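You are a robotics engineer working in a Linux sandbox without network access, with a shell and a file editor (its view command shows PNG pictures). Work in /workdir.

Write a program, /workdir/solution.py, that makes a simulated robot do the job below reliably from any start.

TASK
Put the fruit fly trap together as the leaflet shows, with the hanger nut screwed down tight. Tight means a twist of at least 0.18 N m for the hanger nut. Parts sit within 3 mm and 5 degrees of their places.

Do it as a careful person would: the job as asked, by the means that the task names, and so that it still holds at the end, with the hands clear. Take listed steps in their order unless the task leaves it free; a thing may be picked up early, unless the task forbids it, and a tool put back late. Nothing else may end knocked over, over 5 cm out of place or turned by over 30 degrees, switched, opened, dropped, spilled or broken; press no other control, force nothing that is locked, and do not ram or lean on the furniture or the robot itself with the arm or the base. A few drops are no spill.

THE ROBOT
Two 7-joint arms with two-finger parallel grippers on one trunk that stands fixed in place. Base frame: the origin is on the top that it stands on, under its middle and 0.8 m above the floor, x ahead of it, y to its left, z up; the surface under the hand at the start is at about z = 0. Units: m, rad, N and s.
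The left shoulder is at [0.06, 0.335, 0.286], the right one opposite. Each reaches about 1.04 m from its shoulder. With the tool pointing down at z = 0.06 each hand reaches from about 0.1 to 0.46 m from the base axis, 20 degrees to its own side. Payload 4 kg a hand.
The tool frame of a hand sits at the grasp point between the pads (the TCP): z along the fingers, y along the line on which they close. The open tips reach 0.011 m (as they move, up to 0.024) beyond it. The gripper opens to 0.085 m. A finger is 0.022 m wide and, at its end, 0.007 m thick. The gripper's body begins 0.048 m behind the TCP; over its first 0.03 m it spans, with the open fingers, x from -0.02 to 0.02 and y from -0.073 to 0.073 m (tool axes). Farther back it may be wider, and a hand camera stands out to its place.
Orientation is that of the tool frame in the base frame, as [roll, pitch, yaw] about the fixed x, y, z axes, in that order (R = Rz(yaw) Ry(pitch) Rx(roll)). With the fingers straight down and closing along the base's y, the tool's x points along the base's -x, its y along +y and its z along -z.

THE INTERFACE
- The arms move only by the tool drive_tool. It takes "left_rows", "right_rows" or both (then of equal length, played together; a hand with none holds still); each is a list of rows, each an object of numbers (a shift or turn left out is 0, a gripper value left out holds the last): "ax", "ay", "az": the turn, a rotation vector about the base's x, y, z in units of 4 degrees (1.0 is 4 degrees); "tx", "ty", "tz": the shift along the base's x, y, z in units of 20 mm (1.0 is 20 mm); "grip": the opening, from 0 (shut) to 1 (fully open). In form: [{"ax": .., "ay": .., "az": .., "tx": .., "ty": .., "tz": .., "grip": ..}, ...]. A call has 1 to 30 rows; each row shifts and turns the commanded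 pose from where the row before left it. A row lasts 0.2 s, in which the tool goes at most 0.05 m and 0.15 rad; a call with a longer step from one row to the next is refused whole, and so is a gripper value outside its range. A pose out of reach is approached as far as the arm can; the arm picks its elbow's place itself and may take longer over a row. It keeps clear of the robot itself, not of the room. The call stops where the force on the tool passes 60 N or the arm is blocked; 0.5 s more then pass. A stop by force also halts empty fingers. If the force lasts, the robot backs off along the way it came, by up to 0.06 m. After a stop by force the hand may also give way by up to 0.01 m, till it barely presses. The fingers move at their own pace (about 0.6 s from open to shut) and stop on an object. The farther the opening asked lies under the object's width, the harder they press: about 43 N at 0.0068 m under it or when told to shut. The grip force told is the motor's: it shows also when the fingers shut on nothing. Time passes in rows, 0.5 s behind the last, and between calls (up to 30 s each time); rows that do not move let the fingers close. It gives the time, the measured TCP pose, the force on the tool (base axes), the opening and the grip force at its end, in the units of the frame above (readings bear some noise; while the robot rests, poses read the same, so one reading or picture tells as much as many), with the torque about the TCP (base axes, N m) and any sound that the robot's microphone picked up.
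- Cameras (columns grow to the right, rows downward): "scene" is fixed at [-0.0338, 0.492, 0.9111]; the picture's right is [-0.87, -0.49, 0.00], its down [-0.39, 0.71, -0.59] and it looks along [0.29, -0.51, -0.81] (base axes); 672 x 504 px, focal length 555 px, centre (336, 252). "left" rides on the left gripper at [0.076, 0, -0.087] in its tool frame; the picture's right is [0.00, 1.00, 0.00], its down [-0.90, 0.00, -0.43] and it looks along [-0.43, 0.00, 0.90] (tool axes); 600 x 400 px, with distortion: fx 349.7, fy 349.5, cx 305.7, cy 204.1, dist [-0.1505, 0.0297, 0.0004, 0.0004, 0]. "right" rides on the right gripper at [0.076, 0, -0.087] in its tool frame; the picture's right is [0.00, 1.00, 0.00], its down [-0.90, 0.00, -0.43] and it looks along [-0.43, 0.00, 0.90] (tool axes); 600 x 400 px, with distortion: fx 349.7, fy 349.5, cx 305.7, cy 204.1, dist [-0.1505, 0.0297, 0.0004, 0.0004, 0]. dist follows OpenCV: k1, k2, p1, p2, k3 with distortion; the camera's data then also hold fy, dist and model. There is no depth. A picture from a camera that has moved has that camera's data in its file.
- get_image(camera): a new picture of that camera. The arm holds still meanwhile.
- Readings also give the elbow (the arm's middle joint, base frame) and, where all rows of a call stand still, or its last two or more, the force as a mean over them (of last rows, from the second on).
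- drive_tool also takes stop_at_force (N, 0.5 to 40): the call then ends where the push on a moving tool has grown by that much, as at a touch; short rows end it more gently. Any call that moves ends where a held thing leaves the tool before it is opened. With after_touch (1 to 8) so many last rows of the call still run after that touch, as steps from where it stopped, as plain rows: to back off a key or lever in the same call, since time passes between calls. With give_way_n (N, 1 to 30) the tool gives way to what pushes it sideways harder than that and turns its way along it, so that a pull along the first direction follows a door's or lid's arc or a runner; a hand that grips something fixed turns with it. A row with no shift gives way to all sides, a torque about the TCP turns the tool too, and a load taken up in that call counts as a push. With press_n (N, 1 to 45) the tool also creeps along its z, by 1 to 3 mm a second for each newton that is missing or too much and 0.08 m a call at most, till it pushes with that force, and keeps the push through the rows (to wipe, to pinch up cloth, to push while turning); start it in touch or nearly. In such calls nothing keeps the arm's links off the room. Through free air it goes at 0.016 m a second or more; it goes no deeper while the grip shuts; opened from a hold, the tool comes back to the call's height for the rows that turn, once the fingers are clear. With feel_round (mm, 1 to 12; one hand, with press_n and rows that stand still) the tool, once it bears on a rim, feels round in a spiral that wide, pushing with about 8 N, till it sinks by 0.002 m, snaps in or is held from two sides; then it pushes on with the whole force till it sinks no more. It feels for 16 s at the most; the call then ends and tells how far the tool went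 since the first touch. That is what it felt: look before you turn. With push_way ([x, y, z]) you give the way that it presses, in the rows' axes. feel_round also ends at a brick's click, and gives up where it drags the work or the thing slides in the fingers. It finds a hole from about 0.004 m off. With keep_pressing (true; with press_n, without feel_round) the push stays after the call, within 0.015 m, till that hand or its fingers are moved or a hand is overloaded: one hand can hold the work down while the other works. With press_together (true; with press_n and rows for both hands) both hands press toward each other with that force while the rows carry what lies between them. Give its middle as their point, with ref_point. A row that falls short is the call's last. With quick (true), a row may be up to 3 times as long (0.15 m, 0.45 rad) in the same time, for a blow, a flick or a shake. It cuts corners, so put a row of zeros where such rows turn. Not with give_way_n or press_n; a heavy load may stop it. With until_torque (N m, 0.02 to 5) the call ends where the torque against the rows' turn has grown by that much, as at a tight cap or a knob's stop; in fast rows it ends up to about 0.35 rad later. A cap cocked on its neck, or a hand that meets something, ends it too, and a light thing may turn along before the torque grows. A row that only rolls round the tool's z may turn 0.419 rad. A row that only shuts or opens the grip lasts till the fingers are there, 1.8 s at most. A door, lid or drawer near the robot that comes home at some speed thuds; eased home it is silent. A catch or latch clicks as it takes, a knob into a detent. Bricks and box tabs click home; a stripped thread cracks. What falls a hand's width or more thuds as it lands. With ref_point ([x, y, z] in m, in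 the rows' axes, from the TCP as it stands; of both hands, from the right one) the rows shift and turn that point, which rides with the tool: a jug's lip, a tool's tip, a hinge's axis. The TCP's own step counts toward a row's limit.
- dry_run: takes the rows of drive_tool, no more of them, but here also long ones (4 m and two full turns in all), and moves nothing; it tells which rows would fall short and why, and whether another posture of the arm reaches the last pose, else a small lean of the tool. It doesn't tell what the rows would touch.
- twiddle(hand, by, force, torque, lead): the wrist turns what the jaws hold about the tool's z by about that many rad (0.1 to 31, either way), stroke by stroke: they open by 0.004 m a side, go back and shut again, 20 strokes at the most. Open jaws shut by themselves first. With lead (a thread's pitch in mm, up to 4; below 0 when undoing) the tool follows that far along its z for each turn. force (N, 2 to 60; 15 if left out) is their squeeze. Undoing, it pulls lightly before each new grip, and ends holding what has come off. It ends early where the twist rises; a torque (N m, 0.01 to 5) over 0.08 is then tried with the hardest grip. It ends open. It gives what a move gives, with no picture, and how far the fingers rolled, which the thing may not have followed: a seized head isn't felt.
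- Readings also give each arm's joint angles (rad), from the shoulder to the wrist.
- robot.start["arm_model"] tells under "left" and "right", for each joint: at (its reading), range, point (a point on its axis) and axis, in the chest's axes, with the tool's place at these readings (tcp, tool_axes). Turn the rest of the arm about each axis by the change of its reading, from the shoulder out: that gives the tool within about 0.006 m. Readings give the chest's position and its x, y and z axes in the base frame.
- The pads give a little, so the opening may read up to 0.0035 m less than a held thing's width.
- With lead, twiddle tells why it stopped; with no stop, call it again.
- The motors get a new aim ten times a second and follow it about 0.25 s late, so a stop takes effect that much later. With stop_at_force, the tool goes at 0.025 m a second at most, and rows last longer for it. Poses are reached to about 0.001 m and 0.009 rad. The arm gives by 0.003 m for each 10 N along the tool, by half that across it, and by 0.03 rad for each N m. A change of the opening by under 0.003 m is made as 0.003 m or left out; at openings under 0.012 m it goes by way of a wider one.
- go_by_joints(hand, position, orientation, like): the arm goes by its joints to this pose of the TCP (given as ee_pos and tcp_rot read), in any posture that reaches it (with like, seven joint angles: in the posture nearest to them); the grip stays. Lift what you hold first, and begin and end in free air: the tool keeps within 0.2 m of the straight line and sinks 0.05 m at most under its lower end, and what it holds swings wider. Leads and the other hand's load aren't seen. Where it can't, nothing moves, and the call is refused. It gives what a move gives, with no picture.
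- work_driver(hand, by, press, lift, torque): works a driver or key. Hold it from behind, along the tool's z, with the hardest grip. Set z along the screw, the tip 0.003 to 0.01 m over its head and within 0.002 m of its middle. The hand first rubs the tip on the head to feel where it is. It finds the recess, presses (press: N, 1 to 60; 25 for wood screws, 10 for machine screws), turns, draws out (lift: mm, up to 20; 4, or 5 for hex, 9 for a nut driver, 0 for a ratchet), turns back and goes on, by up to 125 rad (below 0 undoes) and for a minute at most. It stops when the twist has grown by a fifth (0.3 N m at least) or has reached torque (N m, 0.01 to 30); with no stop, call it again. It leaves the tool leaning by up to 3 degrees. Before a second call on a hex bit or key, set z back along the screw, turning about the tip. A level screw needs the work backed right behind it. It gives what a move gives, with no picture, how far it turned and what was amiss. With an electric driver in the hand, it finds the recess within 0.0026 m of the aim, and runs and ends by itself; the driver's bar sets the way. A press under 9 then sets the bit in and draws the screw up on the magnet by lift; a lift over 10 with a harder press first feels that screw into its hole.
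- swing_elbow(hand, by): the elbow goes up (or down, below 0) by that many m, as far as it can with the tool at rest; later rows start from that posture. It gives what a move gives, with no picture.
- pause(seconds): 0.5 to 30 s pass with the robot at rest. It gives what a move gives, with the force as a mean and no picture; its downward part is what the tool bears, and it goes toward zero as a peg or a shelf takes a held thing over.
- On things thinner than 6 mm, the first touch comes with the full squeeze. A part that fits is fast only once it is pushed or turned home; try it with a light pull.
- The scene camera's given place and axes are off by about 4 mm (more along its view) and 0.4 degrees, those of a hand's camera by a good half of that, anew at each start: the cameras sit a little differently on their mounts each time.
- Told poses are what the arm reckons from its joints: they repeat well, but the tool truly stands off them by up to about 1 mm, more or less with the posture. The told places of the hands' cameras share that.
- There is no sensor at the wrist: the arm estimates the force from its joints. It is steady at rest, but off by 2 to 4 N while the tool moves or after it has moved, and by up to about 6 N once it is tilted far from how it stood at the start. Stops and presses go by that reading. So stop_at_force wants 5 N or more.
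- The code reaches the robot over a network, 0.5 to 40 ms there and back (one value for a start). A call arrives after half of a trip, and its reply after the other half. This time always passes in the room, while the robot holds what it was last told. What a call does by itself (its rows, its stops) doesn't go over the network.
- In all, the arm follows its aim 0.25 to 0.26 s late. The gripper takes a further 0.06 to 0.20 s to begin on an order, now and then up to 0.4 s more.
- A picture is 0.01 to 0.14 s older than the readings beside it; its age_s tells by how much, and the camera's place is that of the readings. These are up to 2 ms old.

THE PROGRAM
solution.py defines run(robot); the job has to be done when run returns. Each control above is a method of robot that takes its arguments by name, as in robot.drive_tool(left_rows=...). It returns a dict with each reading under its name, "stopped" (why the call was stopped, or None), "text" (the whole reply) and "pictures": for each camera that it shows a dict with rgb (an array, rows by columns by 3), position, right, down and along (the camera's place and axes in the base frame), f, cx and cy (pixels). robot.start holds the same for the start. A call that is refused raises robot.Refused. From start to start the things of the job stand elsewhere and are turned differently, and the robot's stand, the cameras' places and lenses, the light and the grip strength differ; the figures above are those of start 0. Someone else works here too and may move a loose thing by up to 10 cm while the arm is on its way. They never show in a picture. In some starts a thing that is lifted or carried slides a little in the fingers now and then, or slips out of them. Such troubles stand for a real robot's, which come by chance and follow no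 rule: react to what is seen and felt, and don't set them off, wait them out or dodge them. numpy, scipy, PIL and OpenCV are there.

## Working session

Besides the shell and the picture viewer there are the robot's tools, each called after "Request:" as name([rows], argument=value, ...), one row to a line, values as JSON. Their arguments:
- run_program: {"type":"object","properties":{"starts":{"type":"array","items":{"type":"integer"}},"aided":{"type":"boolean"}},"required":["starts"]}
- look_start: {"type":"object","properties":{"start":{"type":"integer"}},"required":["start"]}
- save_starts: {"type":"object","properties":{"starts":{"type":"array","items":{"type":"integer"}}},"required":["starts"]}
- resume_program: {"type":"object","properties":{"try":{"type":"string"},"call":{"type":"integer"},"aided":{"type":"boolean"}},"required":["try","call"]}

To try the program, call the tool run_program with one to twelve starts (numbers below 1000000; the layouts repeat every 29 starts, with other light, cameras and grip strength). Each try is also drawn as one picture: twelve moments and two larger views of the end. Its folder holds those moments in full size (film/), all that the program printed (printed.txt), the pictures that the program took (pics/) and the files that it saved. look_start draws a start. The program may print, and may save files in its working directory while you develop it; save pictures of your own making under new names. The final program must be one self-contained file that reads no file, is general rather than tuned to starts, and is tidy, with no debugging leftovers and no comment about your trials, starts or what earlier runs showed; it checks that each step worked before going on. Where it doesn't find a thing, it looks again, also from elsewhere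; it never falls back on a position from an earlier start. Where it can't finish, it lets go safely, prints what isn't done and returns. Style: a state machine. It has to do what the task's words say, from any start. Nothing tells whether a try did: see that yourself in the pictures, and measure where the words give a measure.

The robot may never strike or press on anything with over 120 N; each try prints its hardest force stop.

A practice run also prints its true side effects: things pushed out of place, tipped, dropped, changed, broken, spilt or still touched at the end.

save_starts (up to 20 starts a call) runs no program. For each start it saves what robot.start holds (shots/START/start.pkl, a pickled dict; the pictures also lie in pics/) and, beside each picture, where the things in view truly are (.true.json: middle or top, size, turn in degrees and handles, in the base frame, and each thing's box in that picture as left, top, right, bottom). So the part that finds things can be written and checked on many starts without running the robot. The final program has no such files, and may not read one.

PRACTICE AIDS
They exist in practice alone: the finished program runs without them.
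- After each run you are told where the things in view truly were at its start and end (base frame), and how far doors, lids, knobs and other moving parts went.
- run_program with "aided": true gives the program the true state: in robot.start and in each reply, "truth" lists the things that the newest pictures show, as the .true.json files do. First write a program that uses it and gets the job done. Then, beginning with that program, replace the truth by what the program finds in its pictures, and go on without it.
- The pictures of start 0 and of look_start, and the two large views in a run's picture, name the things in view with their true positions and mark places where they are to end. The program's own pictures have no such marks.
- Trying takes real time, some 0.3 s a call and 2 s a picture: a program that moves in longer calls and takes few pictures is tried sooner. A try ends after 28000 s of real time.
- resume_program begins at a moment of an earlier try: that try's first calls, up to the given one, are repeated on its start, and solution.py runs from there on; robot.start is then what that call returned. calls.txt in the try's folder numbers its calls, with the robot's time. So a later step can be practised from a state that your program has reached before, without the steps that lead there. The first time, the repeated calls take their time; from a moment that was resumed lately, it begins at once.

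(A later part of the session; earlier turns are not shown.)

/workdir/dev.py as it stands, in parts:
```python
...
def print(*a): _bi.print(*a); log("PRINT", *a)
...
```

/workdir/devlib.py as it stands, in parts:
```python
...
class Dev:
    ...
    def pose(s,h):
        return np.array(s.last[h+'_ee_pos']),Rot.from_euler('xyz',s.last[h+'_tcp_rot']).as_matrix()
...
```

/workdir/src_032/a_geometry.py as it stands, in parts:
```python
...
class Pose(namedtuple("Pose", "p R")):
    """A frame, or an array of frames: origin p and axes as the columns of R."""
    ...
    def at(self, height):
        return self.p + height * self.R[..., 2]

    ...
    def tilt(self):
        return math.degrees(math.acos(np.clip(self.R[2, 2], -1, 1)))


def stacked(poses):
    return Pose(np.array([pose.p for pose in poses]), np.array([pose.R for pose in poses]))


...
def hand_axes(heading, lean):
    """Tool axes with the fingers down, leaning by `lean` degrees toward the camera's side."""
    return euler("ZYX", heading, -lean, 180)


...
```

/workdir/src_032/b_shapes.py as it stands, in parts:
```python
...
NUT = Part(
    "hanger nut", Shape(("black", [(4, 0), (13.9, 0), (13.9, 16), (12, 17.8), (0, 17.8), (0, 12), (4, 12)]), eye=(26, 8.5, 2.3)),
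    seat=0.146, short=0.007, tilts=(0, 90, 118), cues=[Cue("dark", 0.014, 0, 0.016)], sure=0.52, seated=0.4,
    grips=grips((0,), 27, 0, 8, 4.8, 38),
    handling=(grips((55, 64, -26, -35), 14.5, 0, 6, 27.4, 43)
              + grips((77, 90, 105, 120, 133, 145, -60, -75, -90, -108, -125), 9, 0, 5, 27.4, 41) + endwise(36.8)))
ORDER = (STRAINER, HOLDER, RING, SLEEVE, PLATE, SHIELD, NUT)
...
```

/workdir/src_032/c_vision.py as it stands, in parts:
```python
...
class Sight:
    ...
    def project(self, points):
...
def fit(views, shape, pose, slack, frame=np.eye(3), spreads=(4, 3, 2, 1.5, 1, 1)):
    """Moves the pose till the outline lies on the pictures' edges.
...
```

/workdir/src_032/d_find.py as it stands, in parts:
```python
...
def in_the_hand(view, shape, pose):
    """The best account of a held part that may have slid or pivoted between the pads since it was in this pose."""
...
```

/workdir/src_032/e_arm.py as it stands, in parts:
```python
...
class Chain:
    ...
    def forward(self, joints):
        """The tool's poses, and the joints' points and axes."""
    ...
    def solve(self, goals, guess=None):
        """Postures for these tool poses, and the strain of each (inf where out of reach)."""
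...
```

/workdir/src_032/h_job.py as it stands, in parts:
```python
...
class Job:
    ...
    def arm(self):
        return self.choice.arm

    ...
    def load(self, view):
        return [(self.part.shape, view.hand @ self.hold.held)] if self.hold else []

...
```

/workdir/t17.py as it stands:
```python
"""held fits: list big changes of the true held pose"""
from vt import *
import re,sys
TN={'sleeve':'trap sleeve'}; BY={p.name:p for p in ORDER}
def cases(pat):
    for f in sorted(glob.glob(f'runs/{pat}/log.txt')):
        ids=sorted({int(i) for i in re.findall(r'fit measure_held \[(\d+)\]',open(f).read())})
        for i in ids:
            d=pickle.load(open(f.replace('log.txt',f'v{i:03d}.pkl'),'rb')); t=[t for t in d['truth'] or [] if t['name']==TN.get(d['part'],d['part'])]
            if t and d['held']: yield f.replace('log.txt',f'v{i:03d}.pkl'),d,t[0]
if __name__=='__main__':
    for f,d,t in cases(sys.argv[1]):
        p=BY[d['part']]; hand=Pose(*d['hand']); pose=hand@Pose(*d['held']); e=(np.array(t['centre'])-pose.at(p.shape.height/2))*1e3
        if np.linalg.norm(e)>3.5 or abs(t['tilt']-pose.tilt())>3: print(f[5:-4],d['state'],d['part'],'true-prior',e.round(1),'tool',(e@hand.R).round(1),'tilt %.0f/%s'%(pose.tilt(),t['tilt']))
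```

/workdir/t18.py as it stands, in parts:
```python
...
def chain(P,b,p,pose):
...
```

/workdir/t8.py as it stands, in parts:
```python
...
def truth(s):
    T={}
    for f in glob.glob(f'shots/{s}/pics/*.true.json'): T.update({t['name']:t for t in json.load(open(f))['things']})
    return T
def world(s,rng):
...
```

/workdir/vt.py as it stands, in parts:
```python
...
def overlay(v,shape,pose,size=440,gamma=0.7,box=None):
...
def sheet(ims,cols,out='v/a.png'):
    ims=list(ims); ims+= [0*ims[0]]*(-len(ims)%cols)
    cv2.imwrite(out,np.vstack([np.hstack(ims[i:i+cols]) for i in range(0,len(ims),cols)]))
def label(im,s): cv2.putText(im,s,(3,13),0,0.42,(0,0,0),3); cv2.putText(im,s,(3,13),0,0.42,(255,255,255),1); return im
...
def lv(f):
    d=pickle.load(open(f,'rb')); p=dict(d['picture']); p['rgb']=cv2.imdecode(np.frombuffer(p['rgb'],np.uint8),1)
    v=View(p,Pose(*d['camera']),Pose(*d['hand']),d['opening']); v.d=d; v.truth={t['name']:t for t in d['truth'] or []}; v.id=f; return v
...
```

```bash
cd /workdir && for s in 18 38 52 5; do echo "== $s"; grep -v "fit find_trap" runs/032_start$s/log.txt | awk '/STATE align hanger nut/{f=1} f' | awk '/fit in_the_hand/{ if ($0 ~ /sup/) {split($0,a,"sup "); s=substr(a[2],1,4); if (s>b) {b=s; l=$0}}; next} {if (l!="") print l; l=""; b=0; print}' | grep -v "drive . .'stop_at_force': 6.*op 0.00.. $" | cut -c1-175 | head -22; done
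```

```text
== 18
[526  1156] STATE align hanger nut left 0 cost 0.1 cpu 164 real 1730 board 
[531  1161]   fit in_the_hand [102] hanger nut sup 0.80 [366.5, 114.2, 216.0] d [-1.3, -1.3, 0.6] t0.3 ERR [-4.4, 2.1, -6.6] tilt 0/0 
[531  1161] STATE thread hanger nut left 0 cost 0.0 cpu 166 real 1742 board 
[532  1164]    go_by l   [235.7, 53.3, 265.6] h-45 F [4.1, 1.1, 2.2] Tz -0.08 op 0.0047 
[534  1167]    drive l {'stop_at_force': 12}  [236.0, 53.5, 234.9] h-45 F [2.7, -0.5, 2.3] Tz -0.02 op 0.0047 
[535  1167]   fit in_the_hand [103] hanger nut sup 0.83 [225.4, 61.8, 186.9] d [-1.2, 1.8, 2.5] t15.5 ERR [-7.1, 5.3, -5.4] tilt 16/1 
[537  1171]    drive l {'stop_at_force': 6}  [232.2, 56.1, 216.3] h-46 F [1.8, -0.5, 5.2] Tz -0.11 op 0.0047 stopped in row 12 (left hand): the force on the tool changed by as
[538  1172]    drive l {'stop_at_force': 6}  [231.9, 56.8, 216.2] h-46 F [1.8, -1.2, 4.5] Tz -0.07 op 0.0047 stopped in row 3 (left hand): the force on the tool changed by as 
[541  1176]    drive l {'stop_at_force': 6}  [237.6, 51.6, 216.2] h-45 F [1.0, -0.5, 2.2] Tz -0.1 op 0.0047 stopped in row 6 (left hand): the force on the tool changed by as m
[542  1177]    drive l {'stop_at_force': 6}  [237.8, 51.4, 216.2] h-45 F [1.6, -0.6, 2.5] Tz -0.1 op 0.0047 stopped in row 3 (left hand): the force on the tool changed by as m
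[545  1180]    drive l {'stop_at_force': 6}  [239.4, 51.6, 216.2] h-46 F [1.6, 1.1, 2.4] Tz -0.13 op 0.0047 stopped in row 5 (left hand): the force on the tool changed by as m
[546  1182]    drive l {'stop_at_force': 6}  [239.4, 51.6, 216.2] h-46 F [1.6, 1.2, 2.0] Tz -0.12 op 0.0047 stopped in row 3 (left hand): the force on the tool changed by as m
[549  1185]    drive l {'stop_at_force': 6}  [238.4, 52.9, 216.3] h-46 F [0.8, 0.2, 0.3] Tz -0.1 op 0.0047 stopped in row 6 (left hand): the force on the tool changed by as mu
[550  1186]    drive l {'stop_at_force': 6}  [238.4, 52.8, 216.3] h-46 F [0.6, 0.7, -0.1] Tz -0.11 op 0.0047 stopped in row 3 (left hand): the force on the tool changed by as 
[553  1190]    drive l {'stop_at_force': 6}  [236.7, 53.7, 216.1] h-45 F [1.3, 0.9, 1.9] Tz -0.07 op 0.0047 stopped in row 5 (left hand): the force on the tool changed by as m
[554  1190]    drive l {'stop_at_force': 6}  [236.8, 53.5, 216.1] h-45 F [2.0, 1.3, 1.9] Tz -0.1 op 0.0047 stopped in row 2 (left hand): the force on the tool changed by as mu
[557  1194]    drive l {'stop_at_force': 6}  [235.2, 51.7, 216.1] h-46 F [2.4, 0.9, 0.5] Tz -0.1 op 0.0047 stopped in row 6 (left hand): the force on the tool changed by as mu
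[558  1195]    drive l {'stop_at_force': 6}  [235.3, 51.5, 216.1] h-46 F [2.0, 0.8, 1.7] Tz -0.15 op 0.0047 stopped in row 3 (left hand): the force on the tool changed by as m
[561  1199]    drive l {'stop_at_force': 6}  [236.5, 49.0, 216.1] h-45 F [1.4, 0.8, 4.1] Tz -0.02 op 0.0047 stopped in row 6 (left hand): the force on the tool changed by as m
[562  1200]    drive l {'stop_at_force': 6}  [236.4, 49.4, 216.1] h-45 F [1.2, 1.2, 2.8] Tz 0.0 op 0.0047 stopped in row 3 (left hand): the force on the tool changed by as muc
[565  1204]    drive l {'stop_at_force': 6}  [238.5, 49.4, 216.1] h-46 F [1.5, -0.3, 3.3] Tz -0.03 op 0.0047 stopped in row 6 (left hand): the force on the tool changed by as 
[566  1205]    drive l {'stop_at_force': 6}  [238.7, 49.2, 216.1] h-46 F [1.1, -0.5, 3.1] Tz -0.07 op 0.0047 stopped in row 3 (left hand): the force on the tool changed by as 
== 38
[431   883] STATE align hanger nut left 0 cost 0.1 cpu 134 real 1338 board 
[436   888]   fit in_the_hand [89] hanger nut sup 0.89 [167.7, 146.9, 220.4] d [5.6, 4.1, -1.3] t0.8 ERR [-0.4, 1.1, -1.2] tilt 1/0 
[436   888] STATE thread hanger nut left 0 cost 0.1 cpu 135 real 1349 board 
[437   891]    go_by l   [285.9, 51.5, 264.5] h-151 F [-1.5, -1.5, 0.4] Tz 0.27 op 0.0048 
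[439   894]    drive l {'stop_at_force': 12}  [285.2, 51.2, 233.8] h-151 F [-2.3, 0.0, 0.6] Tz 0.23 op 0.0048 
[440   894]   fit in_the_hand [90] hanger nut sup 0.79 [299.9, 61.5, 183.7] d [1.7, 1.3, -1.9] t17.7 ERR [10.1, 6.6, -7.8] tilt 18/1 
[442   898]    drive l {'stop_at_force': 6}  [288.1, 53.1, 215.6] h-151 F [-1.6, -1.7, 1.4] Tz 0.17 op 0.0048 stopped in row 13 (left hand): the force on the tool changed by a
[443   900]    drive l {'stop_at_force': 6}  [287.6, 52.7, 215.6] h-151 F [-0.8, -0.4, 2.8] Tz 0.2 op 0.0048 stopped in row 3 (left hand): the force on the tool changed by as 
[446   903]    drive l {'stop_at_force': 6}  [280.0, 49.5, 215.7] h-151 F [0.0, 0.9, 3.2] Tz 0.14 op 0.0048 stopped in row 5 (left hand): the force on the tool changed by as m
[447   904]    drive l {'stop_at_force': 6}  [280.1, 49.3, 215.7] h-151 F [-0.3, 0.2, 1.5] Tz 0.11 op 0.0048 stopped in row 3 (left hand): the force on the tool changed by as 
[450   907]    drive l {'stop_at_force': 6}  [282.7, 48.8, 215.9] h-151 F [-0.8, 0.0, 0.7] Tz -0.02 op 0.0048 stopped in row 5 (left hand): the force on the tool changed by as
[451   908]    drive l {'stop_at_force': 6}  [282.7, 48.9, 215.9] h-151 F [-0.6, 0.2, 0.9] Tz 0.0 op 0.0048 stopped in row 4 (left hand): the force on the tool changed by as m
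[454   912]    drive l {'stop_at_force': 6}  [281.7, 50.7, 215.7] h-151 F [0.2, -0.2, 0.3] Tz 0.13 op 0.0048 stopped in row 5 (left hand): the force on the tool changed by as 
[455   913]    drive l {'stop_at_force': 6}  [281.5, 51.1, 215.7] h-151 F [-0.4, -1.2, 1.4] Tz 0.04 op 0.0048 stopped in row 3 (left hand): the force on the tool changed by as
[458   916]    drive l {'stop_at_force': 6}  [279.5, 51.2, 215.9] h-151 F [-0.9, -0.9, 1.2] Tz 0.19 op 0.0048 stopped in row 5 (left hand): the force on the tool changed by as
[459   918]    drive l {'stop_at_force': 6}  [279.6, 51.0, 215.9] h-151 F [-1.2, -0.8, 1.0] Tz 0.2 op 0.0048 stopped in row 3 (left hand): the force on the tool changed by as 
[462   921]    drive l {'stop_at_force': 6}  [278.6, 49.1, 215.9] h-151 F [-1.8, -0.7, 0.4] Tz 0.23 op 0.0048 stopped in row 5 (left hand): the force on the tool changed by as
[463   922]    drive l {'stop_at_force': 6}  [278.5, 48.8, 215.8] h-151 F [-0.9, 0.1, 0.7] Tz 0.21 op 0.0048 stopped in row 3 (left hand): the force on the tool changed by as 
[466   925]    drive l {'stop_at_force': 6}  [279.0, 47.7, 215.8] h-151 F [-0.2, -0.5, 0.4] Tz 0.12 op 0.0048 stopped in row 5 (left hand): the force on the tool changed by as
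[467   926]    drive l {'stop_at_force': 6}  [279.0, 47.5, 215.8] h-151 F [-0.5, -0.5, 0.9] Tz 0.1 op 0.0048 stopped in row 4 (left hand): the force on the tool changed by as 
[470   930]    drive l {'stop_at_force': 6}  [281.3, 47.0, 215.8] h-151 F [-1.7, -0.4, 3.9] Tz 0.16 op 0.0048 stopped in row 5 (left hand): the force on the tool changed by as
[471   931]    drive l {'stop_at_force': 6}  [281.5, 47.1, 215.8] h-151 F [-0.9, 0.0, 0.5] Tz 0.0 op 0.0048 stopped in row 3 (left hand): the force on the tool changed by as m
== 52
[579  1191] STATE align hanger nut left 0 cost 0.1 cpu 221 real 1851 board 
[584  1196]   fit in_the_hand [112] hanger nut sup 0.70 [426.0, 74.8, 221.2] d [-0.4, -1.0, 0.9] t0.6 ERR [-1.9, 0.7, -1.4] tilt 1/0 
[584  1196] STATE thread hanger nut left 0 cost 0.0 cpu 223 real 1864 board 
[585  1200]    go_by l   [281.3, 51.7, 265.3] h-59 F [-1.5, -0.4, 0.6] Tz -0.11 op 0.0047 
[587  1202]    drive l {'stop_at_force': 12}  [281.7, 52.0, 234.9] h-59 F [-2.1, -0.9, 1.1] Tz -0.05 op 0.0047 
[588  1202]   fit in_the_hand [113] hanger nut sup 0.59 [277.4, 57.5, 186.1] d [0.4, -1.3, 1.5] t1.4 ERR [-4.1, 5.4, -5.5] tilt 1/0 
[590  1207]    drive l {'stop_at_force': 6}  [279.6, 54.5, 213.3] h-58 F [-2.2, -1.4, 1.8] Tz -0.02 op 0.0047 stopped in row 15 (left hand): the force on the tool changed by a
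[591  1209]    drive l {'stop_at_force': 6}  [280.4, 53.8, 212.7] h-58 F [-1.8, -1.3, 0.8] Tz 0.09 op 0.0047 stopped in row 4 (left hand): the force on the tool changed by as 
[594  1212]    drive l {'stop_at_force': 6}  [284.2, 46.9, 216.1] h-58 F [-1.4, -0.4, 1.8] Tz -0.23 op 0.0047 stopped in row 4 (left hand): the force on the tool changed by as
[595  1213]    drive l {'stop_at_force': 6}  [284.1, 47.2, 216.1] h-58 F [-1.3, -0.4, 1.8] Tz -0.12 op 0.0047 stopped in row 3 (left hand): the force on the tool changed by as
[598  1216]    drive l {'stop_at_force': 6}  [286.4, 47.2, 216.1] h-58 F [-1.5, -1.0, 1.6] Tz 0.06 op 0.0047 stopped in row 5 (left hand): the force on the tool changed by as 
[599  1217]    drive l {'stop_at_force': 6}  [286.5, 47.0, 216.0] h-58 F [-1.3, -1.0, 1.1] Tz 0.07 op 0.0047 stopped in row 3 (left hand): the force on the tool changed by as 
[602  1221]    drive l {'stop_at_force': 6}  [284.8, 49.5, 216.2] h-58 F [-1.5, -2.1, 0.5] Tz -0.06 op 0.0047 stopped in row 5 (left hand): the force on the tool changed by as
[603  1222]    drive l {'stop_at_force': 6}  [285.1, 49.2, 216.2] h-58 F [-1.4, -2.0, -0.7] Tz -0.03 op 0.0047 stopped in row 3 (left hand): the force on the tool changed by a
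[606  1225]    drive l {'stop_at_force': 6}  [282.9, 49.6, 216.1] h-58 F [-1.9, -1.7, 2.0] Tz -0.02 op 0.0047 stopped in row 5 (left hand): the force on the tool changed by as
[607  1226]    drive l {'stop_at_force': 6}  [283.0, 49.5, 216.1] h-58 F [-1.8, -1.7, 0.6] Tz 0.02 op 0.0047 stopped in row 3 (left hand): the force on the tool changed by as 
[610  1229]    drive l {'stop_at_force': 6}  [281.8, 47.3, 216.0] h-58 F [-1.9, -2.0, 0.6] Tz -0.09 op 0.0047 stopped in row 5 (left hand): the force on the tool changed by as
[611  1230]    drive l {'stop_at_force': 6}  [281.8, 47.2, 216.0] h-58 F [-2.2, -1.8, 1.3] Tz 0.02 op 0.0047 stopped in row 3 (left hand): the force on the tool changed by as 
[614  1234]    drive l {'stop_at_force': 6}  [282.8, 45.4, 216.2] h-58 F [-0.9, -0.7, 0.8] Tz 0.05 op 0.0047 stopped in row 5 (left hand): the force on the tool changed by as 
[615  1235]    drive l {'stop_at_force': 6}  [283.0, 45.1, 216.2] h-58 F [-1.0, -0.9, 2.3] Tz 0.14 op 0.0047 stopped in row 3 (left hand): the force on the tool changed by as 
[618  1238]    drive l {'stop_at_force': 6}  [285.3, 46.4, 216.1] h-58 F [-0.6, -0.5, 1.2] Tz 0.04 op 0.0047 stopped in row 4 (left hand): the force on the tool changed by as 
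[619  1239]    drive l {'stop_at_force': 6}  [285.2, 45.9, 216.1] h-58 F [-0.5, -0.5, 1.9] Tz -0.14 op 0.0047 stopped in row 3 (left hand): the force on the tool changed by as
== 5
[385   826] STATE align hanger nut left 0 cost 0.1 cpu 123 real 1200 board 
[390   832]   fit in_the_hand [81] hanger nut sup 0.84 [433.5, 128.5, 220.8] d [-0.8, 1.9, -1.9] t9.3 ERR [-2.1, 4.0, -2.0] tilt 9/0 
[390   832] STATE thread hanger nut left 0 cost 0.0 cpu 125 real 1215 board 
[391   835]    go_by l   [285.3, 103.5, 265.7] h-60 F [1.5, 0.6, 0.2] Tz 0.11 op 0.0048 
[393   838]    drive l {'stop_at_force': 12}  [286.1, 103.8, 234.6] h-60 F [-1.4, 0.7, 2.0] Tz 0.12 op 0.0048 
[394   838]   fit in_the_hand [82] hanger nut sup 0.39 [282.7, 111.3, 180.0] d [-0.1, 1.7, 0.7] t3.2 ERR [-2.7, 7.5, -10.6] tilt 3/1 
[396   843] PRINT hanger nut, thread: the rod's tip is not under it
[396   843] STATE recover hanger nut left 0 cost 0.0 cpu 125 real 1234 board 
[398   845] STATE align hanger nut left 0 cost 0.0 cpu 125 real 1239 board 
[399   847]    go_by l   [392.2, 201.4, 264.9] h-30 F [-1.8, 0.2, 1.4] Tz 0.15 op 0.0048 
[403   850]   fit in_the_hand [84] hanger nut sup 0.75 [257.0, -35.6, 218.0] d [-1.3, 0.6, 4.2] t7.4 ERR [-2.1, 2.5, -2.7] tilt 7/3 
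[403   850] STATE thread hanger nut left 0 cost 0.1 cpu 127 real 1253 board 
[404   854]    go_by l   [286.9, 104.4, 265.1] h-31 F [1.0, 0.4, 0.9] Tz 0.07 op 0.0048 
[406   857]    drive l {'stop_at_force': 12}  [286.6, 104.3, 237.3] h-31 F [3.1, 2.1, 2.8] Tz 0.09 op 0.0048 
[407   857]   fit in_the_hand [85] hanger nut sup 0.74 [272.3, 113.2, 186.7] d [-1.6, 0.6, -1.6] t16.7 ERR [-10.1, 6.6, -7.7] tilt 17/0 
[409   862]    drive l {'stop_at_force': 6}  [281.1, 107.3, 216.2] h-31 F [0.2, -0.8, 2.4] Tz -0.05 op 0.0048 stopped in row 13 (left hand): the force on the tool changed by a
[410   862]    drive l {'stop_at_force': 6}  [281.1, 107.3, 216.2] h-31 F [0.3, -1.4, 3.6] Tz 0.0 op 0.0048 stopped in row 3 (left hand): the force on the tool changed by as m
[413   866]    drive l {'stop_at_force': 6}  [286.6, 104.2, 213.0] h-31 F [-0.1, 0.0, 2.8] Tz 0.13 op 0.0048 stopped in row 7 (left hand): the force on the tool changed by as 
[414   868]    drive l {'stop_at_force': 6}  [286.9, 103.5, 213.1] h-31 F [-0.8, -0.9, 2.3] Tz 0.14 op 0.0048 stopped in row 3 (left hand): the force on the tool changed by as
[414   868] STATE tighten hanger nut left 0 cost 0.1 cpu 128 real 1294 board 
[415   871]    drive l {'press_n': 12, 'until_torque': 0.34}  [287.7, 104.3, 212.4] h-135 F [-0.9, 1.6, 10.5] Tz 0.24 op 0.0048 
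[416   872]    drive l  grip [287.7, 104.5, 212.3] h-135 F [0.8, -1.3, 0.8] Tz 0.24 op 0.0381 
```

```bash
cd /workdir && cat t43.py; echo ------; cat t44.py; echo ------; cat t48.py; echo; tail -n1 o1.txt o2.txt
```

```text
import glob,re,collections,numpy as np,sys
S=collections.defaultdict(dict)
for f in sorted(glob.glob('runs/03[0-9]_*/log.txt')):
    for l in open(f):
        m=re.search(r'fit measure_held \[(\d+)\] (.+?) sup ([\d.]+) .* ERR (\[.*\]) tilt (\d+)/(\w+)',l)
        if m:
            k=(f.split('/')[1],int(m[1])); s=float(m[3])
            if k not in S[m[2]] or s>S[m[2]][k][0]: S[m[2]][k]=(s,eval(m[4]),int(m[5]),m[6])
for p,d in S.items():
    s=np.array([v[0] for v in d.values()]); print(p,len(s),np.percentile(s,[0,5,25,50,100]))
    for k,v in d.items():
        if v[3]!='None' and (abs(v[2]-int(v[3]))>3 and p!='lure ring' and abs(180-v[2]-int(v[3]))>3 or np.hypot(*v[1][:2])>2.5 or 2<int(v[3])<30): print('    ',k,v)
------
"""offline test of pivot multi-start in measure_held"""
from t17 import *
import time,collections
SL=(0.0015, 0.0007, 0.0015, 0.5, 3.0, 0.5)
def old(view,shape,pose):
    starts = [scan([view], shape, pose.shifted(-slid * UP), 0.006, view.camera.R.T[:2]).pose for slid in (0, 0.005, 0.01)]
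    return [fit([view], shape, start, SL, view.hand.R) for start in [pose] + starts]
def new(view,shape,pose):
    hand=view.hand; held=hand.inverse()@pose; out=[]
    for pivot in (0,-4,4,-8,8,-13,13):
        for slid in (0,0.005,0.01,-0.006):
            s=(hand@Pose(np.zeros(3),euler('y',pivot))@held).shifted(-slid*UP)
            for st in ([s] if slid==0 else [])+[scan([view],shape,s,0.004,hand.R.T[[0,2]]).pose]:
                out.append((pivot,slid,fit([view],shape,st,SL,hand.R)))
    return out
if __name__=='__main__':
    L=list(cases('03[01]_*')); R=[]
    for f,d,t in L[int(sys.argv[1])::2]:
        v=lv(f); p=BY[d['part']]; pose=v.hand@Pose(*d['held']); t0=time.time()
        R.append(dict(f=f,name=p.name,c=np.array(t['centre']),tilt=t['tilt'],prior=pose,hand=v.hand,old=old(v,p.shape,pose),new=new(v,p.shape,pose),dt=time.time()-t0))
    pickle.dump(R,open(f'held_res{sys.argv[1]}.pkl','wb'))
------
from t17 import *
L=[c for c in cases('03[01]_*') if c[1]['state'] in('align','thread')]; n=0
for f,d,t in L[int(sys.argv[1])::2]:
    v=lv(f); p=BY[d['part']]; pose=v.hand@Pose(*d['held']); r=in_the_hand(v,p.shape,pose); n+=1
    if r.pose.tilt()>4.5 or 4<t['tilt']<170: print(f[5:-4],d['state'],p.name,'prior t%.0f'%pose.tilt(),'%.2f t%.1f'%(r.support,r.pose.tilt()),'true',t['tilt'],((r.pose.at(p.shape.height/2)-t['centre'])*1e3).round(1))
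print(n)

==> o1.txt <==
runs/031_start28 142

==> o2.txt <==
runs/031_start24 140
```

```bash
cd /workdir && export OMP_NUM_THREADS=1 && cat t17.py && cat > t55.py <<'E'
from t17 import *
ims=[]
for r,i in (('18',102),('18',103),('38',89),('38',90),('52',112),('52',113),('5',81),('5',82)):
    v=lv(f'runs/032_start{r}/v{i:03d}.pkl'); pose=v.hand@Pose(*v.d['held']); f=in_the_hand(v,NUT.shape,pose); c=v.truth['hanger nut']['centre']
    g=fit([v],NUT.shape,pose,(0.0015, 0.0007, 0.0015, 0.5, 1.0, 0.5),v.hand.R)
    print(r,i,'prior',((pose.at(NUT.shape.height/2)-c)*1e3).round(1),'chosen %.2f'%f.support,((f.pose.at(NUT.shape.height/2)-c)*1e3).round(1),'t%.1f'%f.pose.tilt(),'plain %.2f'%g.support,((g.pose.at(NUT.shape.height/2)-c)*1e3).round(1))
    box=v.project(pose.at(.018)+np.array([[-.03,0,0],[.03,0,0],[0,.03,0],[0,-.03,0]]))
    ims+=[label(overlay(v,NUT.shape,pose,300,box=box),f'{r} {i} prior'),label(overlay(v,NUT.shape,f.pose,300,box=box),'chosen')]
sheet(ims,4)
E
python t55.py
```

```text
"""held fits: list big changes of the true held pose"""
from vt import *
import re,sys
TN={'sleeve':'trap sleeve'}; BY={p.name:p for p in ORDER}
def cases(pat):
    for f in sorted(glob.glob(f'runs/{pat}/log.txt')):
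        ids=sorted({int(i) for i in re.findall(r'fit measure_held \[(\d+)\]',open(f).read())})
        for i in ids:
            d=pickle.load(open(f.replace('log.txt',f'v{i:03d}.pkl'),'rb')); t=[t for t in d['truth'] or [] if t['name']==TN.get(d['part'],d['part'])]
            if t and d['held']: yield f.replace('log.txt',f'v{i:03d}.pkl'),d,t[0]
if __name__=='__main__':
    for f,d,t in cases(sys.argv[1]):
        p=BY[d['part']]; hand=Pose(*d['hand']); pose=hand@Pose(*d['held']); e=(np.array(t['centre'])-pose.at(p.shape.height/2))*1e3
        if np.linalg.norm(e)>3.5 or abs(t['tilt']-pose.tilt())>3: print(f[5:-4],d['state'],d['part'],'true-prior',e.round(1),'tool',(e@hand.R).round(1),'tilt %.0f/%s'%(pose.tilt(),t['tilt']))
18 102 prior [-0.4  0.6 -0.2] chosen 0.78 [-2.8  0.6 -2. ] t0.9 plain 0.78 [-2.6  0.5 -1.7]
18 103 prior [-2.8  0.3 -2. ] chosen 0.60 [-4.3  2.4 -1.1] t0.6 plain 0.61 [-2.7  0.8 -2.8]
38 89 prior [-0.6 -0.2 -0.3] chosen 0.89 [-0.4  1.1 -1.2] t0.8 plain 0.88 [-0.2  1.2 -1.7]
38 90 prior [ 0.2  0.9 -1.3] chosen 0.64 [ 4.5  3.4 -4.4] t0.4 plain 0.56 [ 0.5  1.  -1.2]
52 112 prior [-0.7  0.1 -0.4] chosen 0.70 [-1.9  0.7 -1.4] t0.6 plain 0.63 [-1.7  0.4 -0.8]
52 113 prior [-1.3  0.6 -1.3] chosen 0.59 [-4.1  5.4 -5.5] t1.4 plain 0.54 [-1.6  1.4 -2.5]
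5 81 prior [-0.5  0.7  0. ] chosen 0.80 [-1.2  2.3 -1.6] t0.4 plain 0.79 [-0.6  1.4  0.4]
5 82 prior [-0.7  2.3 -1.2] chosen 0.39 [ -2.7   7.5 -10.6] t3.2 plain 0.32 [-0.9  2.4 -1.4]
```

View /workdir/v/a.png

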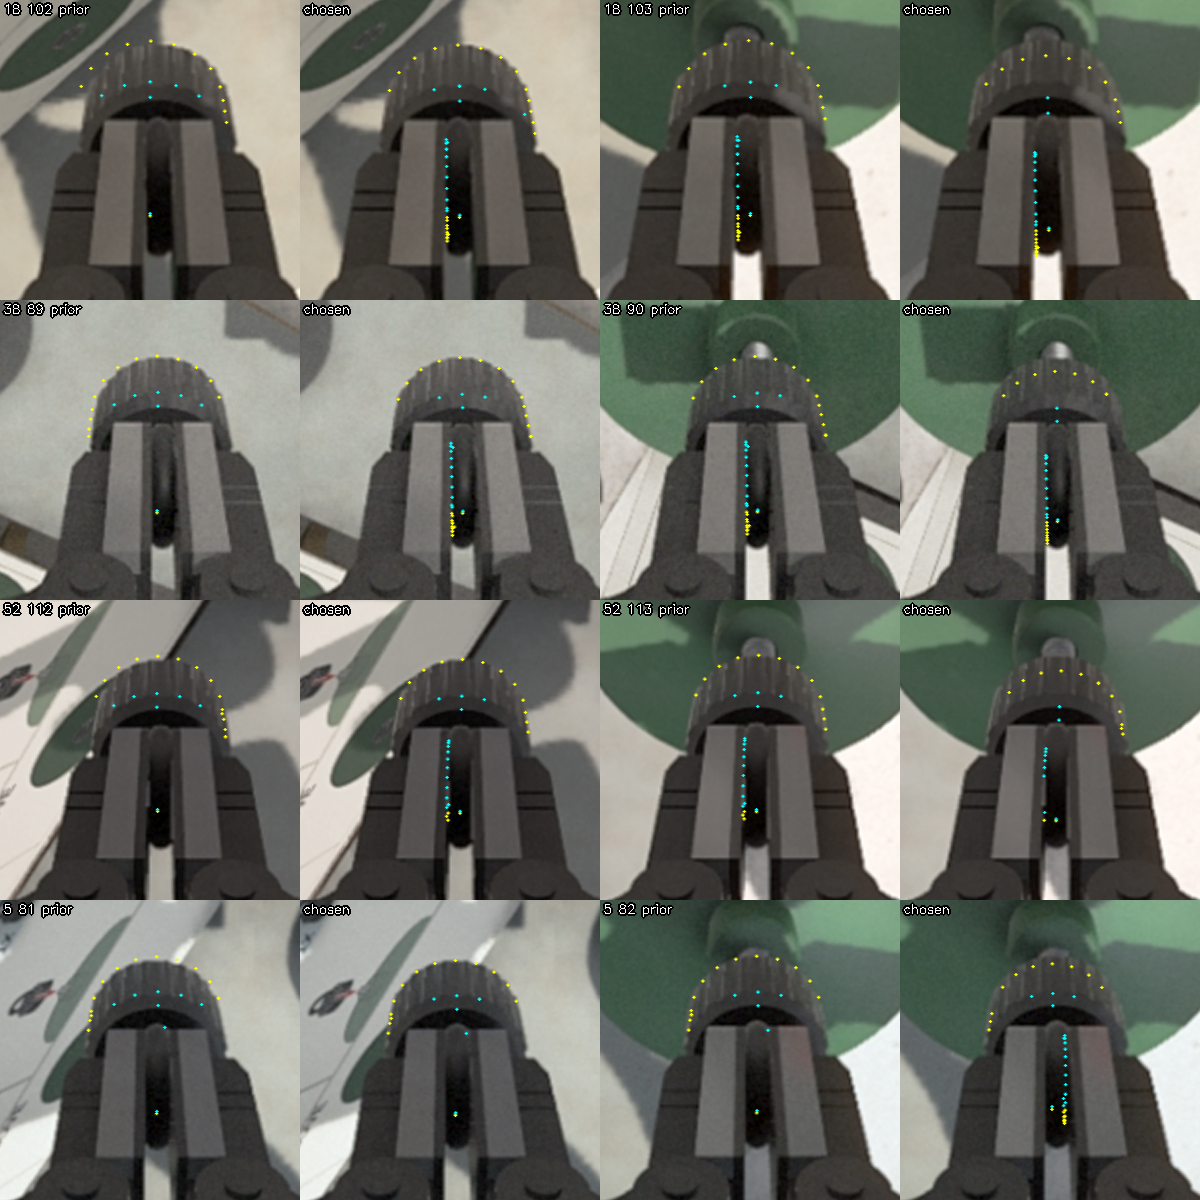

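```bash
cd /workdir && export OMP_NUM_THREADS=1 && cat > t56.py <<'E'
"""held pose error, before and after each measurement, from the saved views"""
from vt import *
import collections,sys
TN={'sleeve':'trap sleeve'}; BY={p.name:p for p in ORDER}; S=collections.defaultdict(list)
for r in sorted(glob.glob('runs/'+sys.argv[1])):
    D=[pickle.load(open(f,'rb')) for f in sorted(glob.glob(r+'/v*.pkl'))]
    for i,d in enumerate(D):
        t=[t for t in d['truth'] or [] if t['name']==TN.get(d['part'],d['part'])]
        if not(t and d['held']) or d['state'] not in('align','thread'): continue
        p=BY[d['part']]; hand=Pose(*d['hand']); pose=hand@Pose(*d['held']); e=(pose.at(p.shape.height/2)-t[0]['centre'])*1e3
        first=not D[i-1]['held']
        if first or d['state']=='thread': S[p.name,'grasp' if first else 'aligned'].append((np.hypot(*e[:2]),e[2],r[5:],i+1))
for k in sorted(S):
    a=np.array([x[:2] for x in S[k]]); print(k,len(a),'xy',np.percentile(a[:,0],[50,90,100]).round(1),'z',np.percentile(a[:,1],[0,50,100]).round(1),[(x[2][4:],x[3],round(x[0],1)) for x in S[k] if x[0]>3])
E
python t56.py '03[0-2]_*'; tail -n1 o1.txt o2.txt
```

```text
('entry plate', 'aligned') 25 xy [1.1 1.9 2. ] z [-0.7  0.5  1.2] []
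('entry plate', 'grasp') 22 xy [0.7 1.4 2.9] z [-0.5  0.1  3.3] []
('hanger nut', 'aligned') 25 xy [1.7 2.7 3.4] z [-2.9 -1.2  1.7] [('start19', 77, np.float64(3.4))]
('hanger nut', 'grasp') 22 xy [0.8 1.4 2.5] z [-2.  -0.1  1. ] []
('lure holder', 'aligned') 34 xy [1.4 2.3 4.4] z [-1.5 -0.2  1.4] [('start52', 44, np.float64(4.4))]
('lure holder', 'grasp') 34 xy [1.  1.8 2.6] z [-1.9  0.2  1.1] []
('lure ring', 'aligned') 31 xy [1.3 2.2 2.8] z [-3.3 -1.7  0.8] []
('lure ring', 'grasp') 30 xy [ 1.   2.7 10.4] z [-2.5 -0.5  2.5] [('start28', 50, np.float64(10.4))]
('rain shield', 'aligned') 24 xy [1.3 1.9 2.1] z [-0.1  0.9  1.9] []
('rain shield', 'grasp') 21 xy [1.2 1.9 2.4] z [-1.4 -0.2  0.2] []
('sleeve', 'aligned') 35 xy [1.4 2.8 5.6] z [-11.7   0.    1.7] [('start10', 48, np.float64(5.6)), ('start18', 51, np.float64(3.0)), ('start26', 59, np.float64(3.3)), ('start26', 69, np.float64(5.0))]
('sleeve', 'grasp') 35 xy [1.  1.9 3.9] z [-13.5  -0.5   1.1] [('start26', 67, np.float64(3.9))]
('strainer disc', 'aligned') 36 xy [1.2 2.3 2.7] z [-0.1  1.1  3.3] []
('strainer disc', 'grasp') 36 xy [1.  2.1 3.5] z [-2.9 -0.6  0.7] [('start18', 23, np.float64(3.1)), ('start52', 34, np.float64(3.5))]
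==> o1.txt <==
runs/032_start13 148

==> o2.txt <==
runs/031_start5 147
```

```bash
cd /workdir && grep -v in_the_hand runs/032_start39/log.txt | sed -n '/^\[41[0-9]/,/^\[49[0-9]/p' | cut -c1-170 | head -60; sed -n '433,441p' runs/032_start39/calls.txt | cut -c1-420; ls runs/032_start39 | grep -v pkl
```

```text
[410   858]    go_by r   [278.1, -133.6, 265.0] h120 F [0.9, 0.4, 0.8] Tz 0.02 op 0.044 
[412   859]   search [78] rain shield sup 0.41 [298.5, -91.5, 36.2] t144 ERR [0.5, -0.5, -0.8] tilt 144/144
[412   859] STATE approach rain shield right  cost 0.3 cpu 116 real 1238 board [284.8, 104.3]
[413   864]    go_by r   [100.0, -599.8, 380.0] h-0 F [1.2, 1.3, 1.6] Tz 0.13 op 0.044 
[415   870]    go_by l   [297.2, 367.7, 330.1] h-29 F [-0.6, -0.1, -0.9] Tz 0.11 op 0.0852 
[416   874]    go_by l   [230.2, -120.6, 264.9] h-58 F [-0.8, 2.8, -0.4] Tz -0.13 op 0.0852 
[418   879]    drive l {'stop_at_force': 12}  [230.7, -120.4, 189.3] h-58 F [-1.9, 2.4, -1.6] Tz -0.14 op 0.0852 
[419   880]    drive l  grip [230.7, -120.5, 189.5] h-58 F [-1.8, 2.4, -1.6] Tz -0.14 op 0.0852 
[423   882]   search [79, 80] rain shield sup 0.47 [298.2, -91.2, 36.5] t145 ERR [0.2, -0.2, -0.5] tilt 145/144
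[423   882] STATE grasp rain shield left 107 cost 8.3 cpu 118 real 1261 board 
[424   885]    drive l  grip [265.9, -84.9, 209.6] h-58 F [-1.6, 3.6, -1.4] Tz -0.12 op 0.0272 
[426   889]    drive l {'stop_at_force': 6}  [229.1, -120.7, 132.6] h-58 F [-0.8, 2.9, -1.0] Tz -0.08 op 0.0272 
[427   892]    drive l {'stop_at_force': 6}  [259.6, -107.8, 89.9] h-58 F [-1.0, 4.5, -1.5] Tz -0.1 op 0.0272 
[428   892]   fit grasp [81] rain shield sup 0.42 [306.0, -86.2, 51.0] d [-0.7, -0.9, -0.2] t144.5 ERR [-0.6, -1.2, -0.7] tilt 145/144 
[429   893]    drive l  grip [259.6, -107.7, 89.7] h-58 F [-1.1, 4.4, -1.5] Tz -0.1 op 0.0032 
[430   895] STATE set_down rain shield left 107 cost 8.3 cpu 118 real 1273 board 
[433   900] REFUSED go_by_joints it found no way there; nothing moved
[435   904] REFUSED go_by_joints it found no way there; nothing moved
[437   905] PRINT rain shield, set_down: the left arm fell short of its goal
[437   905] STATE recover rain shield left 107 cost 7.3 cpu 122 real 1295 board 
[438   906] STATE set_down rain shield left 107 cost 7.3 cpu 122 real 1296 board 
[439   906] TIGHT route left room 3 [212.6, -137.4, 294.1] [[184.2, -129.9, 265.0]]
[440   906] REFUSED go_by_joints it found no way there; nothing moved
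[442   911] PRINT rain shield, set_down: the left arm fell short of its goal
[442   911] STATE recover rain shield left 107 cost 7.7 cpu 125 real 1308 board 
[443   912] STATE set_down rain shield left 107 cost 7.7 cpu 125 real 1309 board 
[445   912] REFUSED go_by_joints it found no way there; nothing moved
[447   916] PRINT rain shield, set_down: the left arm fell short of its goal
[447   916] STATE recover rain shield left 107 cost 10.3 cpu 129 real 1318 board 
[448   917] STATE set_down rain shield left 107 cost 10.3 cpu 129 real 1319 board 
[449   917] TIGHT route left room 2 [212.6, -137.4, 294.1] [[184.0, -130.0, 265.0]]
[450   917] REFUSED go_by_joints it found no way there; nothing moved
[452   922] PRINT rain shield, set_down: the left arm fell short of its goal
[452   922] STATE recover rain shield left 107 cost 10.7 cpu 132 real 1329 board 
[453   923] STATE set_down rain shield left 107 cost 10.7 cpu 132 real 1330 board 
[455   923] REFUSED go_by_joints it found no way there; nothing moved
[457   927] PRINT rain shield, set_down: the left arm fell short of its goal
[457   927] STATE recover rain shield left 107 cost 13.3 cpu 136 real 1344 board 
[458   928] STATE set_down rain shield left 107 cost 13.3 cpu 136 real 1344 board 
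[459   928] TIGHT route left room 2 [212.6, -137.4, 294.1] [[184.0, -130.0, 265.0]]
[460   928] REFUSED go_by_joints it found no way there; nothing moved
[462   933] PRINT rain shield, set_down: the left arm fell short of its goal
[462   933] STATE recover rain shield left 107 cost 13.7 cpu 139 real 1355 board 
[463   934] STATE set_down rain shield left 107 cost 13.7 cpu 139 real 1355 board 
[465   934] REFUSED go_by_joints it found no way there; nothing moved
[467   938] REFUSED go_by_joints it found no way there; nothing moved
[469   938] REFUSED go_by_joints it found no way there; nothing moved
[471   940] PRINT rain shield, set_down: the left arm fell short of its goal
[471   940] STATE recover rain shield left 107 cost 16.2 cpu 142 real 1369 board 
[472   941] STATE set_down rain shield left 107 cost 16.2 cpu 142 real 1370 board 
[474   941] REFUSED go_by_joints it found no way there; nothing moved
[476   949]    go_by l   [290.0, 36.4, 324.9] h-60 F [0.1, -1.4, -1.4] Tz -0.19 op 0.0032 
[477   952]    go_by l   [335.9, 20.1, 265.2] h-29 F [0.4, -1.2, -1.0] Tz 0.04 op 0.0028 
[479   956]    drive l {'stop_at_force': 12}  [335.7, 20.3, 204.6] h-29 F [0.0, -1.3, -0.3] Tz 0.0 op 0.0028 
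[482   962]    drive l {'stop_at_force': 6}  [314.1, -19.8, 113.1] h-29 F [0.9, -1.4, 0.0] Tz -0.16 op 0.0028 
[483   964]    drive l {'stop_at_force': 6}  [315.3, -19.6, 104.5] h-29 F [0.6, -1.4, 0.2] Tz -0.16 op 0.0032 stopped in row 7 (left hand): the force on the tool changed 
[484   965]    drive l {'stop_at_force': 6}  [315.0, -19.1, 103.9] h-29 F [1.1, -1.2, 1.3] Tz -0.04 op 0.0032 stopped in row 3 (left hand): the force on the tool changed 
[485   966]    drive l  grip [314.3, -20.1, 103.7] h-28 F [0.7, -1.5, 0.5] Tz 0.07 op 0.0268 
[486   968] STATE approach rain shield left 107 cost 16.2 cpu 147 real 1419 board [284.8, 104.3]
[488   974]    go_by l   [302.9, -39.8, 265.0] h-30 F [0.1, -0.6, -0.5] Tz 0.14 op 0.0268 
433 905.2 s drive_tool
434 905.9 s drive_tool
435 905.9 s get_image
436 910.1 s drive_tool
437 910.8 s drive_tool
438 911.5 s drive_tool
439 911.5 s get_image
440 915.7 s drive_tool
441 916.4 s drive_tool
calls.txt
film
film.png
log.txt
pics
printed.txt
solution.py
```

```bash
cd /workdir && export OMP_NUM_THREADS=1 && cat t8.py | head -40; cat > t57.py <<'E'
from t8 import *
from vt import lv
import glob
arms,b,P=world(10,np.random.default_rng(0)); A={a.name:a for a in arms}
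def gaps(arm,hands):
    j,s=arm.chain.solve(hands); _,pts,_=arm.chain.forward(j); sh=np.linspace(0,1,9)[:,None,None]
    fore=pts[:,3]+sh*(pts[:,5]-pts[:,3]); up=pts[:,1]+sh*(pts[:,3]-pts[:,1])
    return np.linalg.norm(fore[...,:2],axis=-1).min(0),np.linalg.norm(up[...,:2],axis=-1).min(0),pts,s
for n in A:
    D=[pickle.load(open(f,'rb')) for f in sorted(glob.glob('runs/03[12]_*/v*.pkl'))[::2]]; H=stacked([Pose(*d['hand']) for d in D if d['arm']==n]); del D
    f,u,pts,s=gaps(A[n],H); print(n,len(f),np.percentile(f,[0,.2,1,5,50]).round(3),np.percentile(u,[0,1,5]).round(3), A[n].chain.hand)
d=pickle.load(open('runs/032_start39/v083.pkl','rb')); h=Pose(*d['hand']); print(h)
f,u,pts,s=gaps(A['left'],stacked([h,Pose(np.array([.184,-.13,.265]),h.R)])); print(f,u,pts[:,[3,5]].round(3),s)
E
python t57.py; tail -n1 o1.txt o2.txt
```

```text
from vt import *
import time,sys,types
def truth(s):
    T={}
    for f in glob.glob(f'shots/{s}/pics/*.true.json'): T.update({t['name']:t for t in json.load(open(f))['things']})
    return T
def world(s,rng):
    T=truth(s); st=pickle.load(open(f'shots/{s}/start.pkl','rb')); rb=types.SimpleNamespace(start=st)
    arms=[Arm(rb,'left'),Arm(rb,'right')]; b=Bench(); b.board=np.array((T.get('trap work board') or T.get('trap base') or {'centre':[.235,.005]})['centre'][:2])
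    b.things['base']=(BASE.shape,Pose(np.r_[b.board,.015],np.eye(3)))
    for n,p in PT.items():
        if n in T and p is not BASE:
            t=T[n]; c=np.array(t['centre'])
            R=euler('ZYZ',rng.uniform(0,360),90,rng.uniform(0,180)) if t['tilt'] and p is NUT else euler('ZY',t['yaw']-90,90) if t['tilt']==90 else euler('ZY',180,t['tilt']) if t['tilt'] else np.eye(3)
            b.things[p.name]=(p.shape,Pose(c-R[:,2]*p.shape.height/2,R))
    return arms,b,Planner(arms,b)
def d(c): return f"{c.cost:.1f} {c.arm.name[0]} g{c.grip.lean if c.grip else ''} h{heading_of(c.hand.R):.0f}" if c.cost<np.inf else 'NONE'
if __name__=='__main__':
  for s in range(int(sys.argv[1]),int(sys.argv[2])):
    arms,b,P=world(s,np.random.default_rng(s)); o=f'{s}:'; t0=time.time()
    for p in ORDER:
        if p.name not in b.things: continue
        pose=b.things[p.name][1]; o+=' | '+p.name.split()[-1][:3]
        for k in range(4):
            c=P.pickup(p,pose); o+=' '+d(c)
            if c.cost==np.inf: break
            if c.grip in p.grips and P.at_rod(c.arm,p,c.grip,c.held).cost<np.inf: break
            e=P.set_down(c.arm,p,c.grip,c.held)
            if e.cost==np.inf: o+=' NOSPOT'; break
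            pose=e.hand@c.held; o+=f' >({pose.p[0]:.2f},{pose.p[1]:.2f},t{pose.tilt():.0f})'
        del b.things[p.name]
    print(o,f'{time.time()-t0:.0f}s',flush=True)
left 519 [0.002 0.003 0.004 0.047 0.303] [0.01  0.026 0.071] 0.30950264
right 756 [0.007 0.014 0.021 0.078 0.31 ] [0.007 0.067 0.097] 0.30950003
Pose(p=array([ 0.2126, -0.1374,  0.2941]), R=array([[-0.19895778, -0.69721876,  0.68869572],
       [-0.81582589,  0.50720486,  0.27779733],
       [-0.54299533, -0.50658586, -0.66972147]]))
[0.00339002 0.01847714] [0.07102155 0.06939123] [[[-0.003  0.071  0.612]
  [-0.    -0.224  0.501]]

 [[-0.015  0.068  0.607]
  [-0.029 -0.216  0.472]]] [0.19136929 0.16957207]
==> o1.txt <==
runs/032_start13 148

==> o2.txt <==
runs/032_start17 153
```

```bash
cd /workdir && export OMP_NUM_THREADS=1 && cat > t57.py <<'E'
from t8 import *
import glob,re
arms,b,P=world(10,np.random.default_rng(0)); A={a.name:a for a in arms}; O={'left':A['right'],'right':A['left']}
sh=np.linspace(0,1,9)[:,None,None]
def links(arm,hands):
    j,s=arm.chain.solve(hands); _,pts,_=arm.chain.forward(j)
    return np.concatenate([pts[:,1]+sh*(pts[:,3]-pts[:,1]),pts[:,3]+sh*(pts[:,5]-pts[:,3])]),pts
def gaps(arm,hands):
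    L,pts=links(arm,hands); o=O[arm.name]; M,q=links(o,stacked([o.parking]))
    return np.linalg.norm(L[:,None]-M[None],axis=-1).min((0,1)),q
for n in A:
    H=stacked([Pose(*d['hand']) for d in (pickle.load(open(f,'rb')) for f in sorted(glob.glob('runs/032_*/v*.pkl'))) if d['arm']==n and d['state']!='survey'])
    f,q=gaps(A[n],H); print(n,len(f),np.sort(f)[:25].round(3),q[0,[1,3,5]].round(3))
d=pickle.load(open('runs/032_start39/v083.pkl','rb')); h=Pose(*d['hand'])
print(gaps(A['left'],stacked([h,Pose(np.array([.184,-.13,.265]),h.R)]))[0])
for p in ((.1,-.6,.38),(.1,-.66,.36),(.06,-.7,.33),(0.2,-.62,.38)):
    print(p,links(A['right'],stacked([Pose(np.array(p),hand_axes(0,0))]))[1][0,[3,5]].round(3))
E
python t57.py
```

```text
left 419 [0.101 0.101 0.101 0.101 0.101 0.102 0.102 0.116 0.121 0.122 0.122 0.124
 0.125 0.13  0.132 0.133 0.133 0.136 0.136 0.139 0.144 0.144 0.145 0.145
 0.147] [[ 0.055 -0.331  0.286]
 [ 0.048 -0.29   0.705]
 [ 0.1   -0.6    0.69 ]]
right 749 [0.117 0.123 0.125 0.125 0.144 0.148 0.149 0.149 0.151 0.151 0.152 0.153
 0.154 0.155 0.16  0.16  0.163 0.163 0.164 0.165 0.17  0.171 0.175 0.177
 0.178] [[0.055 0.331 0.286]
 [0.048 0.29  0.705]
 [0.1   0.6   0.69 ]]
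[0.10145348 0.12606475]
(0.1, -0.6, 0.38) [[ 0.048 -0.29   0.705]
 [ 0.1   -0.6    0.69 ]]
(0.1, -0.66, 0.36) [[ 0.057 -0.351  0.706]
 [ 0.1   -0.66   0.67 ]]
(0.06, -0.7, 0.33) [[ 0.056 -0.392  0.702]
 [ 0.06  -0.7    0.64 ]]
(0.2, -0.62, 0.38) [[ 0.059 -0.34   0.706]
 [ 0.2   -0.62   0.69 ]]
```

```bash
cd /workdir && cat ed.py && cat t46.py && cat t47.py && tail -n1 o1.txt o2.txt
```

```text
def sub(f,a,b):
    f='/workdir/'+f; s=open(f).read(); assert s.count(a)==1,(f,s.count(a),a); open(f,'w').write(s.replace(a,b))
def between(f,a,b,new):
    f='/workdir/'+f; s=open(f).read(); i=s.index(a); j=s.index(b,i) if b else len(s); open(f,'w').write(s[:i]+new+s[j:])
"""cocked sleeve fits on inspect views"""
from t17 import *
L=[]
for f in sorted(glob.glob('runs/0[23]*_*/log.txt')):
    if f<'runs/027': continue
    seen=set()
    for m in re.finditer(r'fit find_trap \[(\d+), (\d+)\]',open(f).read()):
        ids=(int(m[1]),int(m[2]))
        if ids in seen: continue
        seen.add(ids); d=pickle.load(open(f.replace('log.txt',f'v{ids[1]:03d}.pkl'),'rb'))
        if d['state']=='inspect' and d['part']=='sleeve': L.append((f,ids))
for f,ids in L[int(sys.argv[1])::2]:
    V=[lv(f.replace('log.txt',f'v{i:03d}.pkl')) for i in ids]; t=V[1].truth.get('trap sleeve'); trap=Pose(*V[1].d['things']['base']); part=SLEEVE
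    trap=fit(V,BASE.shape,trap,(0.003, 0.003, 0.002, 0.01, 0.01, 0.01)).pose; trap=Pose(np.r_[trap.p[:2],.015],np.eye(3))
    a=on_the_rod(V,part,trap)
    cocked = [Pose(trap.at(part.seat + 0.005), euler("ZY", bearing, tilt)) for tilt in (8, 15, 24) for bearing in range(0, 360, 45)]
    F=[fit(V, part.shape, scan(V, part.shape, pose, 0.012).pose, (0.003,0.003,0.003,4,4,0.01), pose.R) for pose in cocked]
    b=max((x for x in F if x.pose.tilt()>4),key=lambda x:x.support)
    print(f[5:-8],ids,t and t['tilt'],'seat %.2f'%a.support,'cocked %.2f t%.0f'%(b.support,b.pose.tilt()),t and ((b.pose.at(.034)-t['centre'])*1e3).round(1),((b.pose.p-trap.p)*1e3).round(0),flush=True)
from t17 import *
for r,ids in (('031_start26',(60,61)),('031_start26',(70,71)),('027_start7',(51,52)),('030_start18',(52,53)),('030_start17',(51,52))):
    V=[lv(f'runs/{r}/v{i:03d}.pkl') for i in ids]; t=V[1].truth.get('trap sleeve'); trap=Pose(*V[1].d['things']['base'])
    trap=fit(V,BASE.shape,trap,(0.003, 0.003, 0.002, 0.01, 0.01, 0.01)).pose; trap=Pose(np.r_[trap.p[:2],.015],np.eye(3))
    b=on_the_rod(V,SLEEVE,trap); print(r,t['tilt'],'%.2f t%.0f'%(b.support,b.pose.tilt()),((b.pose.at(.034)-t['centre'])*1e3).round(1),((b.pose.at(.02)-trap.p)*1e3).round(0))
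==> o1.txt <==
runs/032_start35 169

==> o2.txt <==
runs/032_start17 153
```

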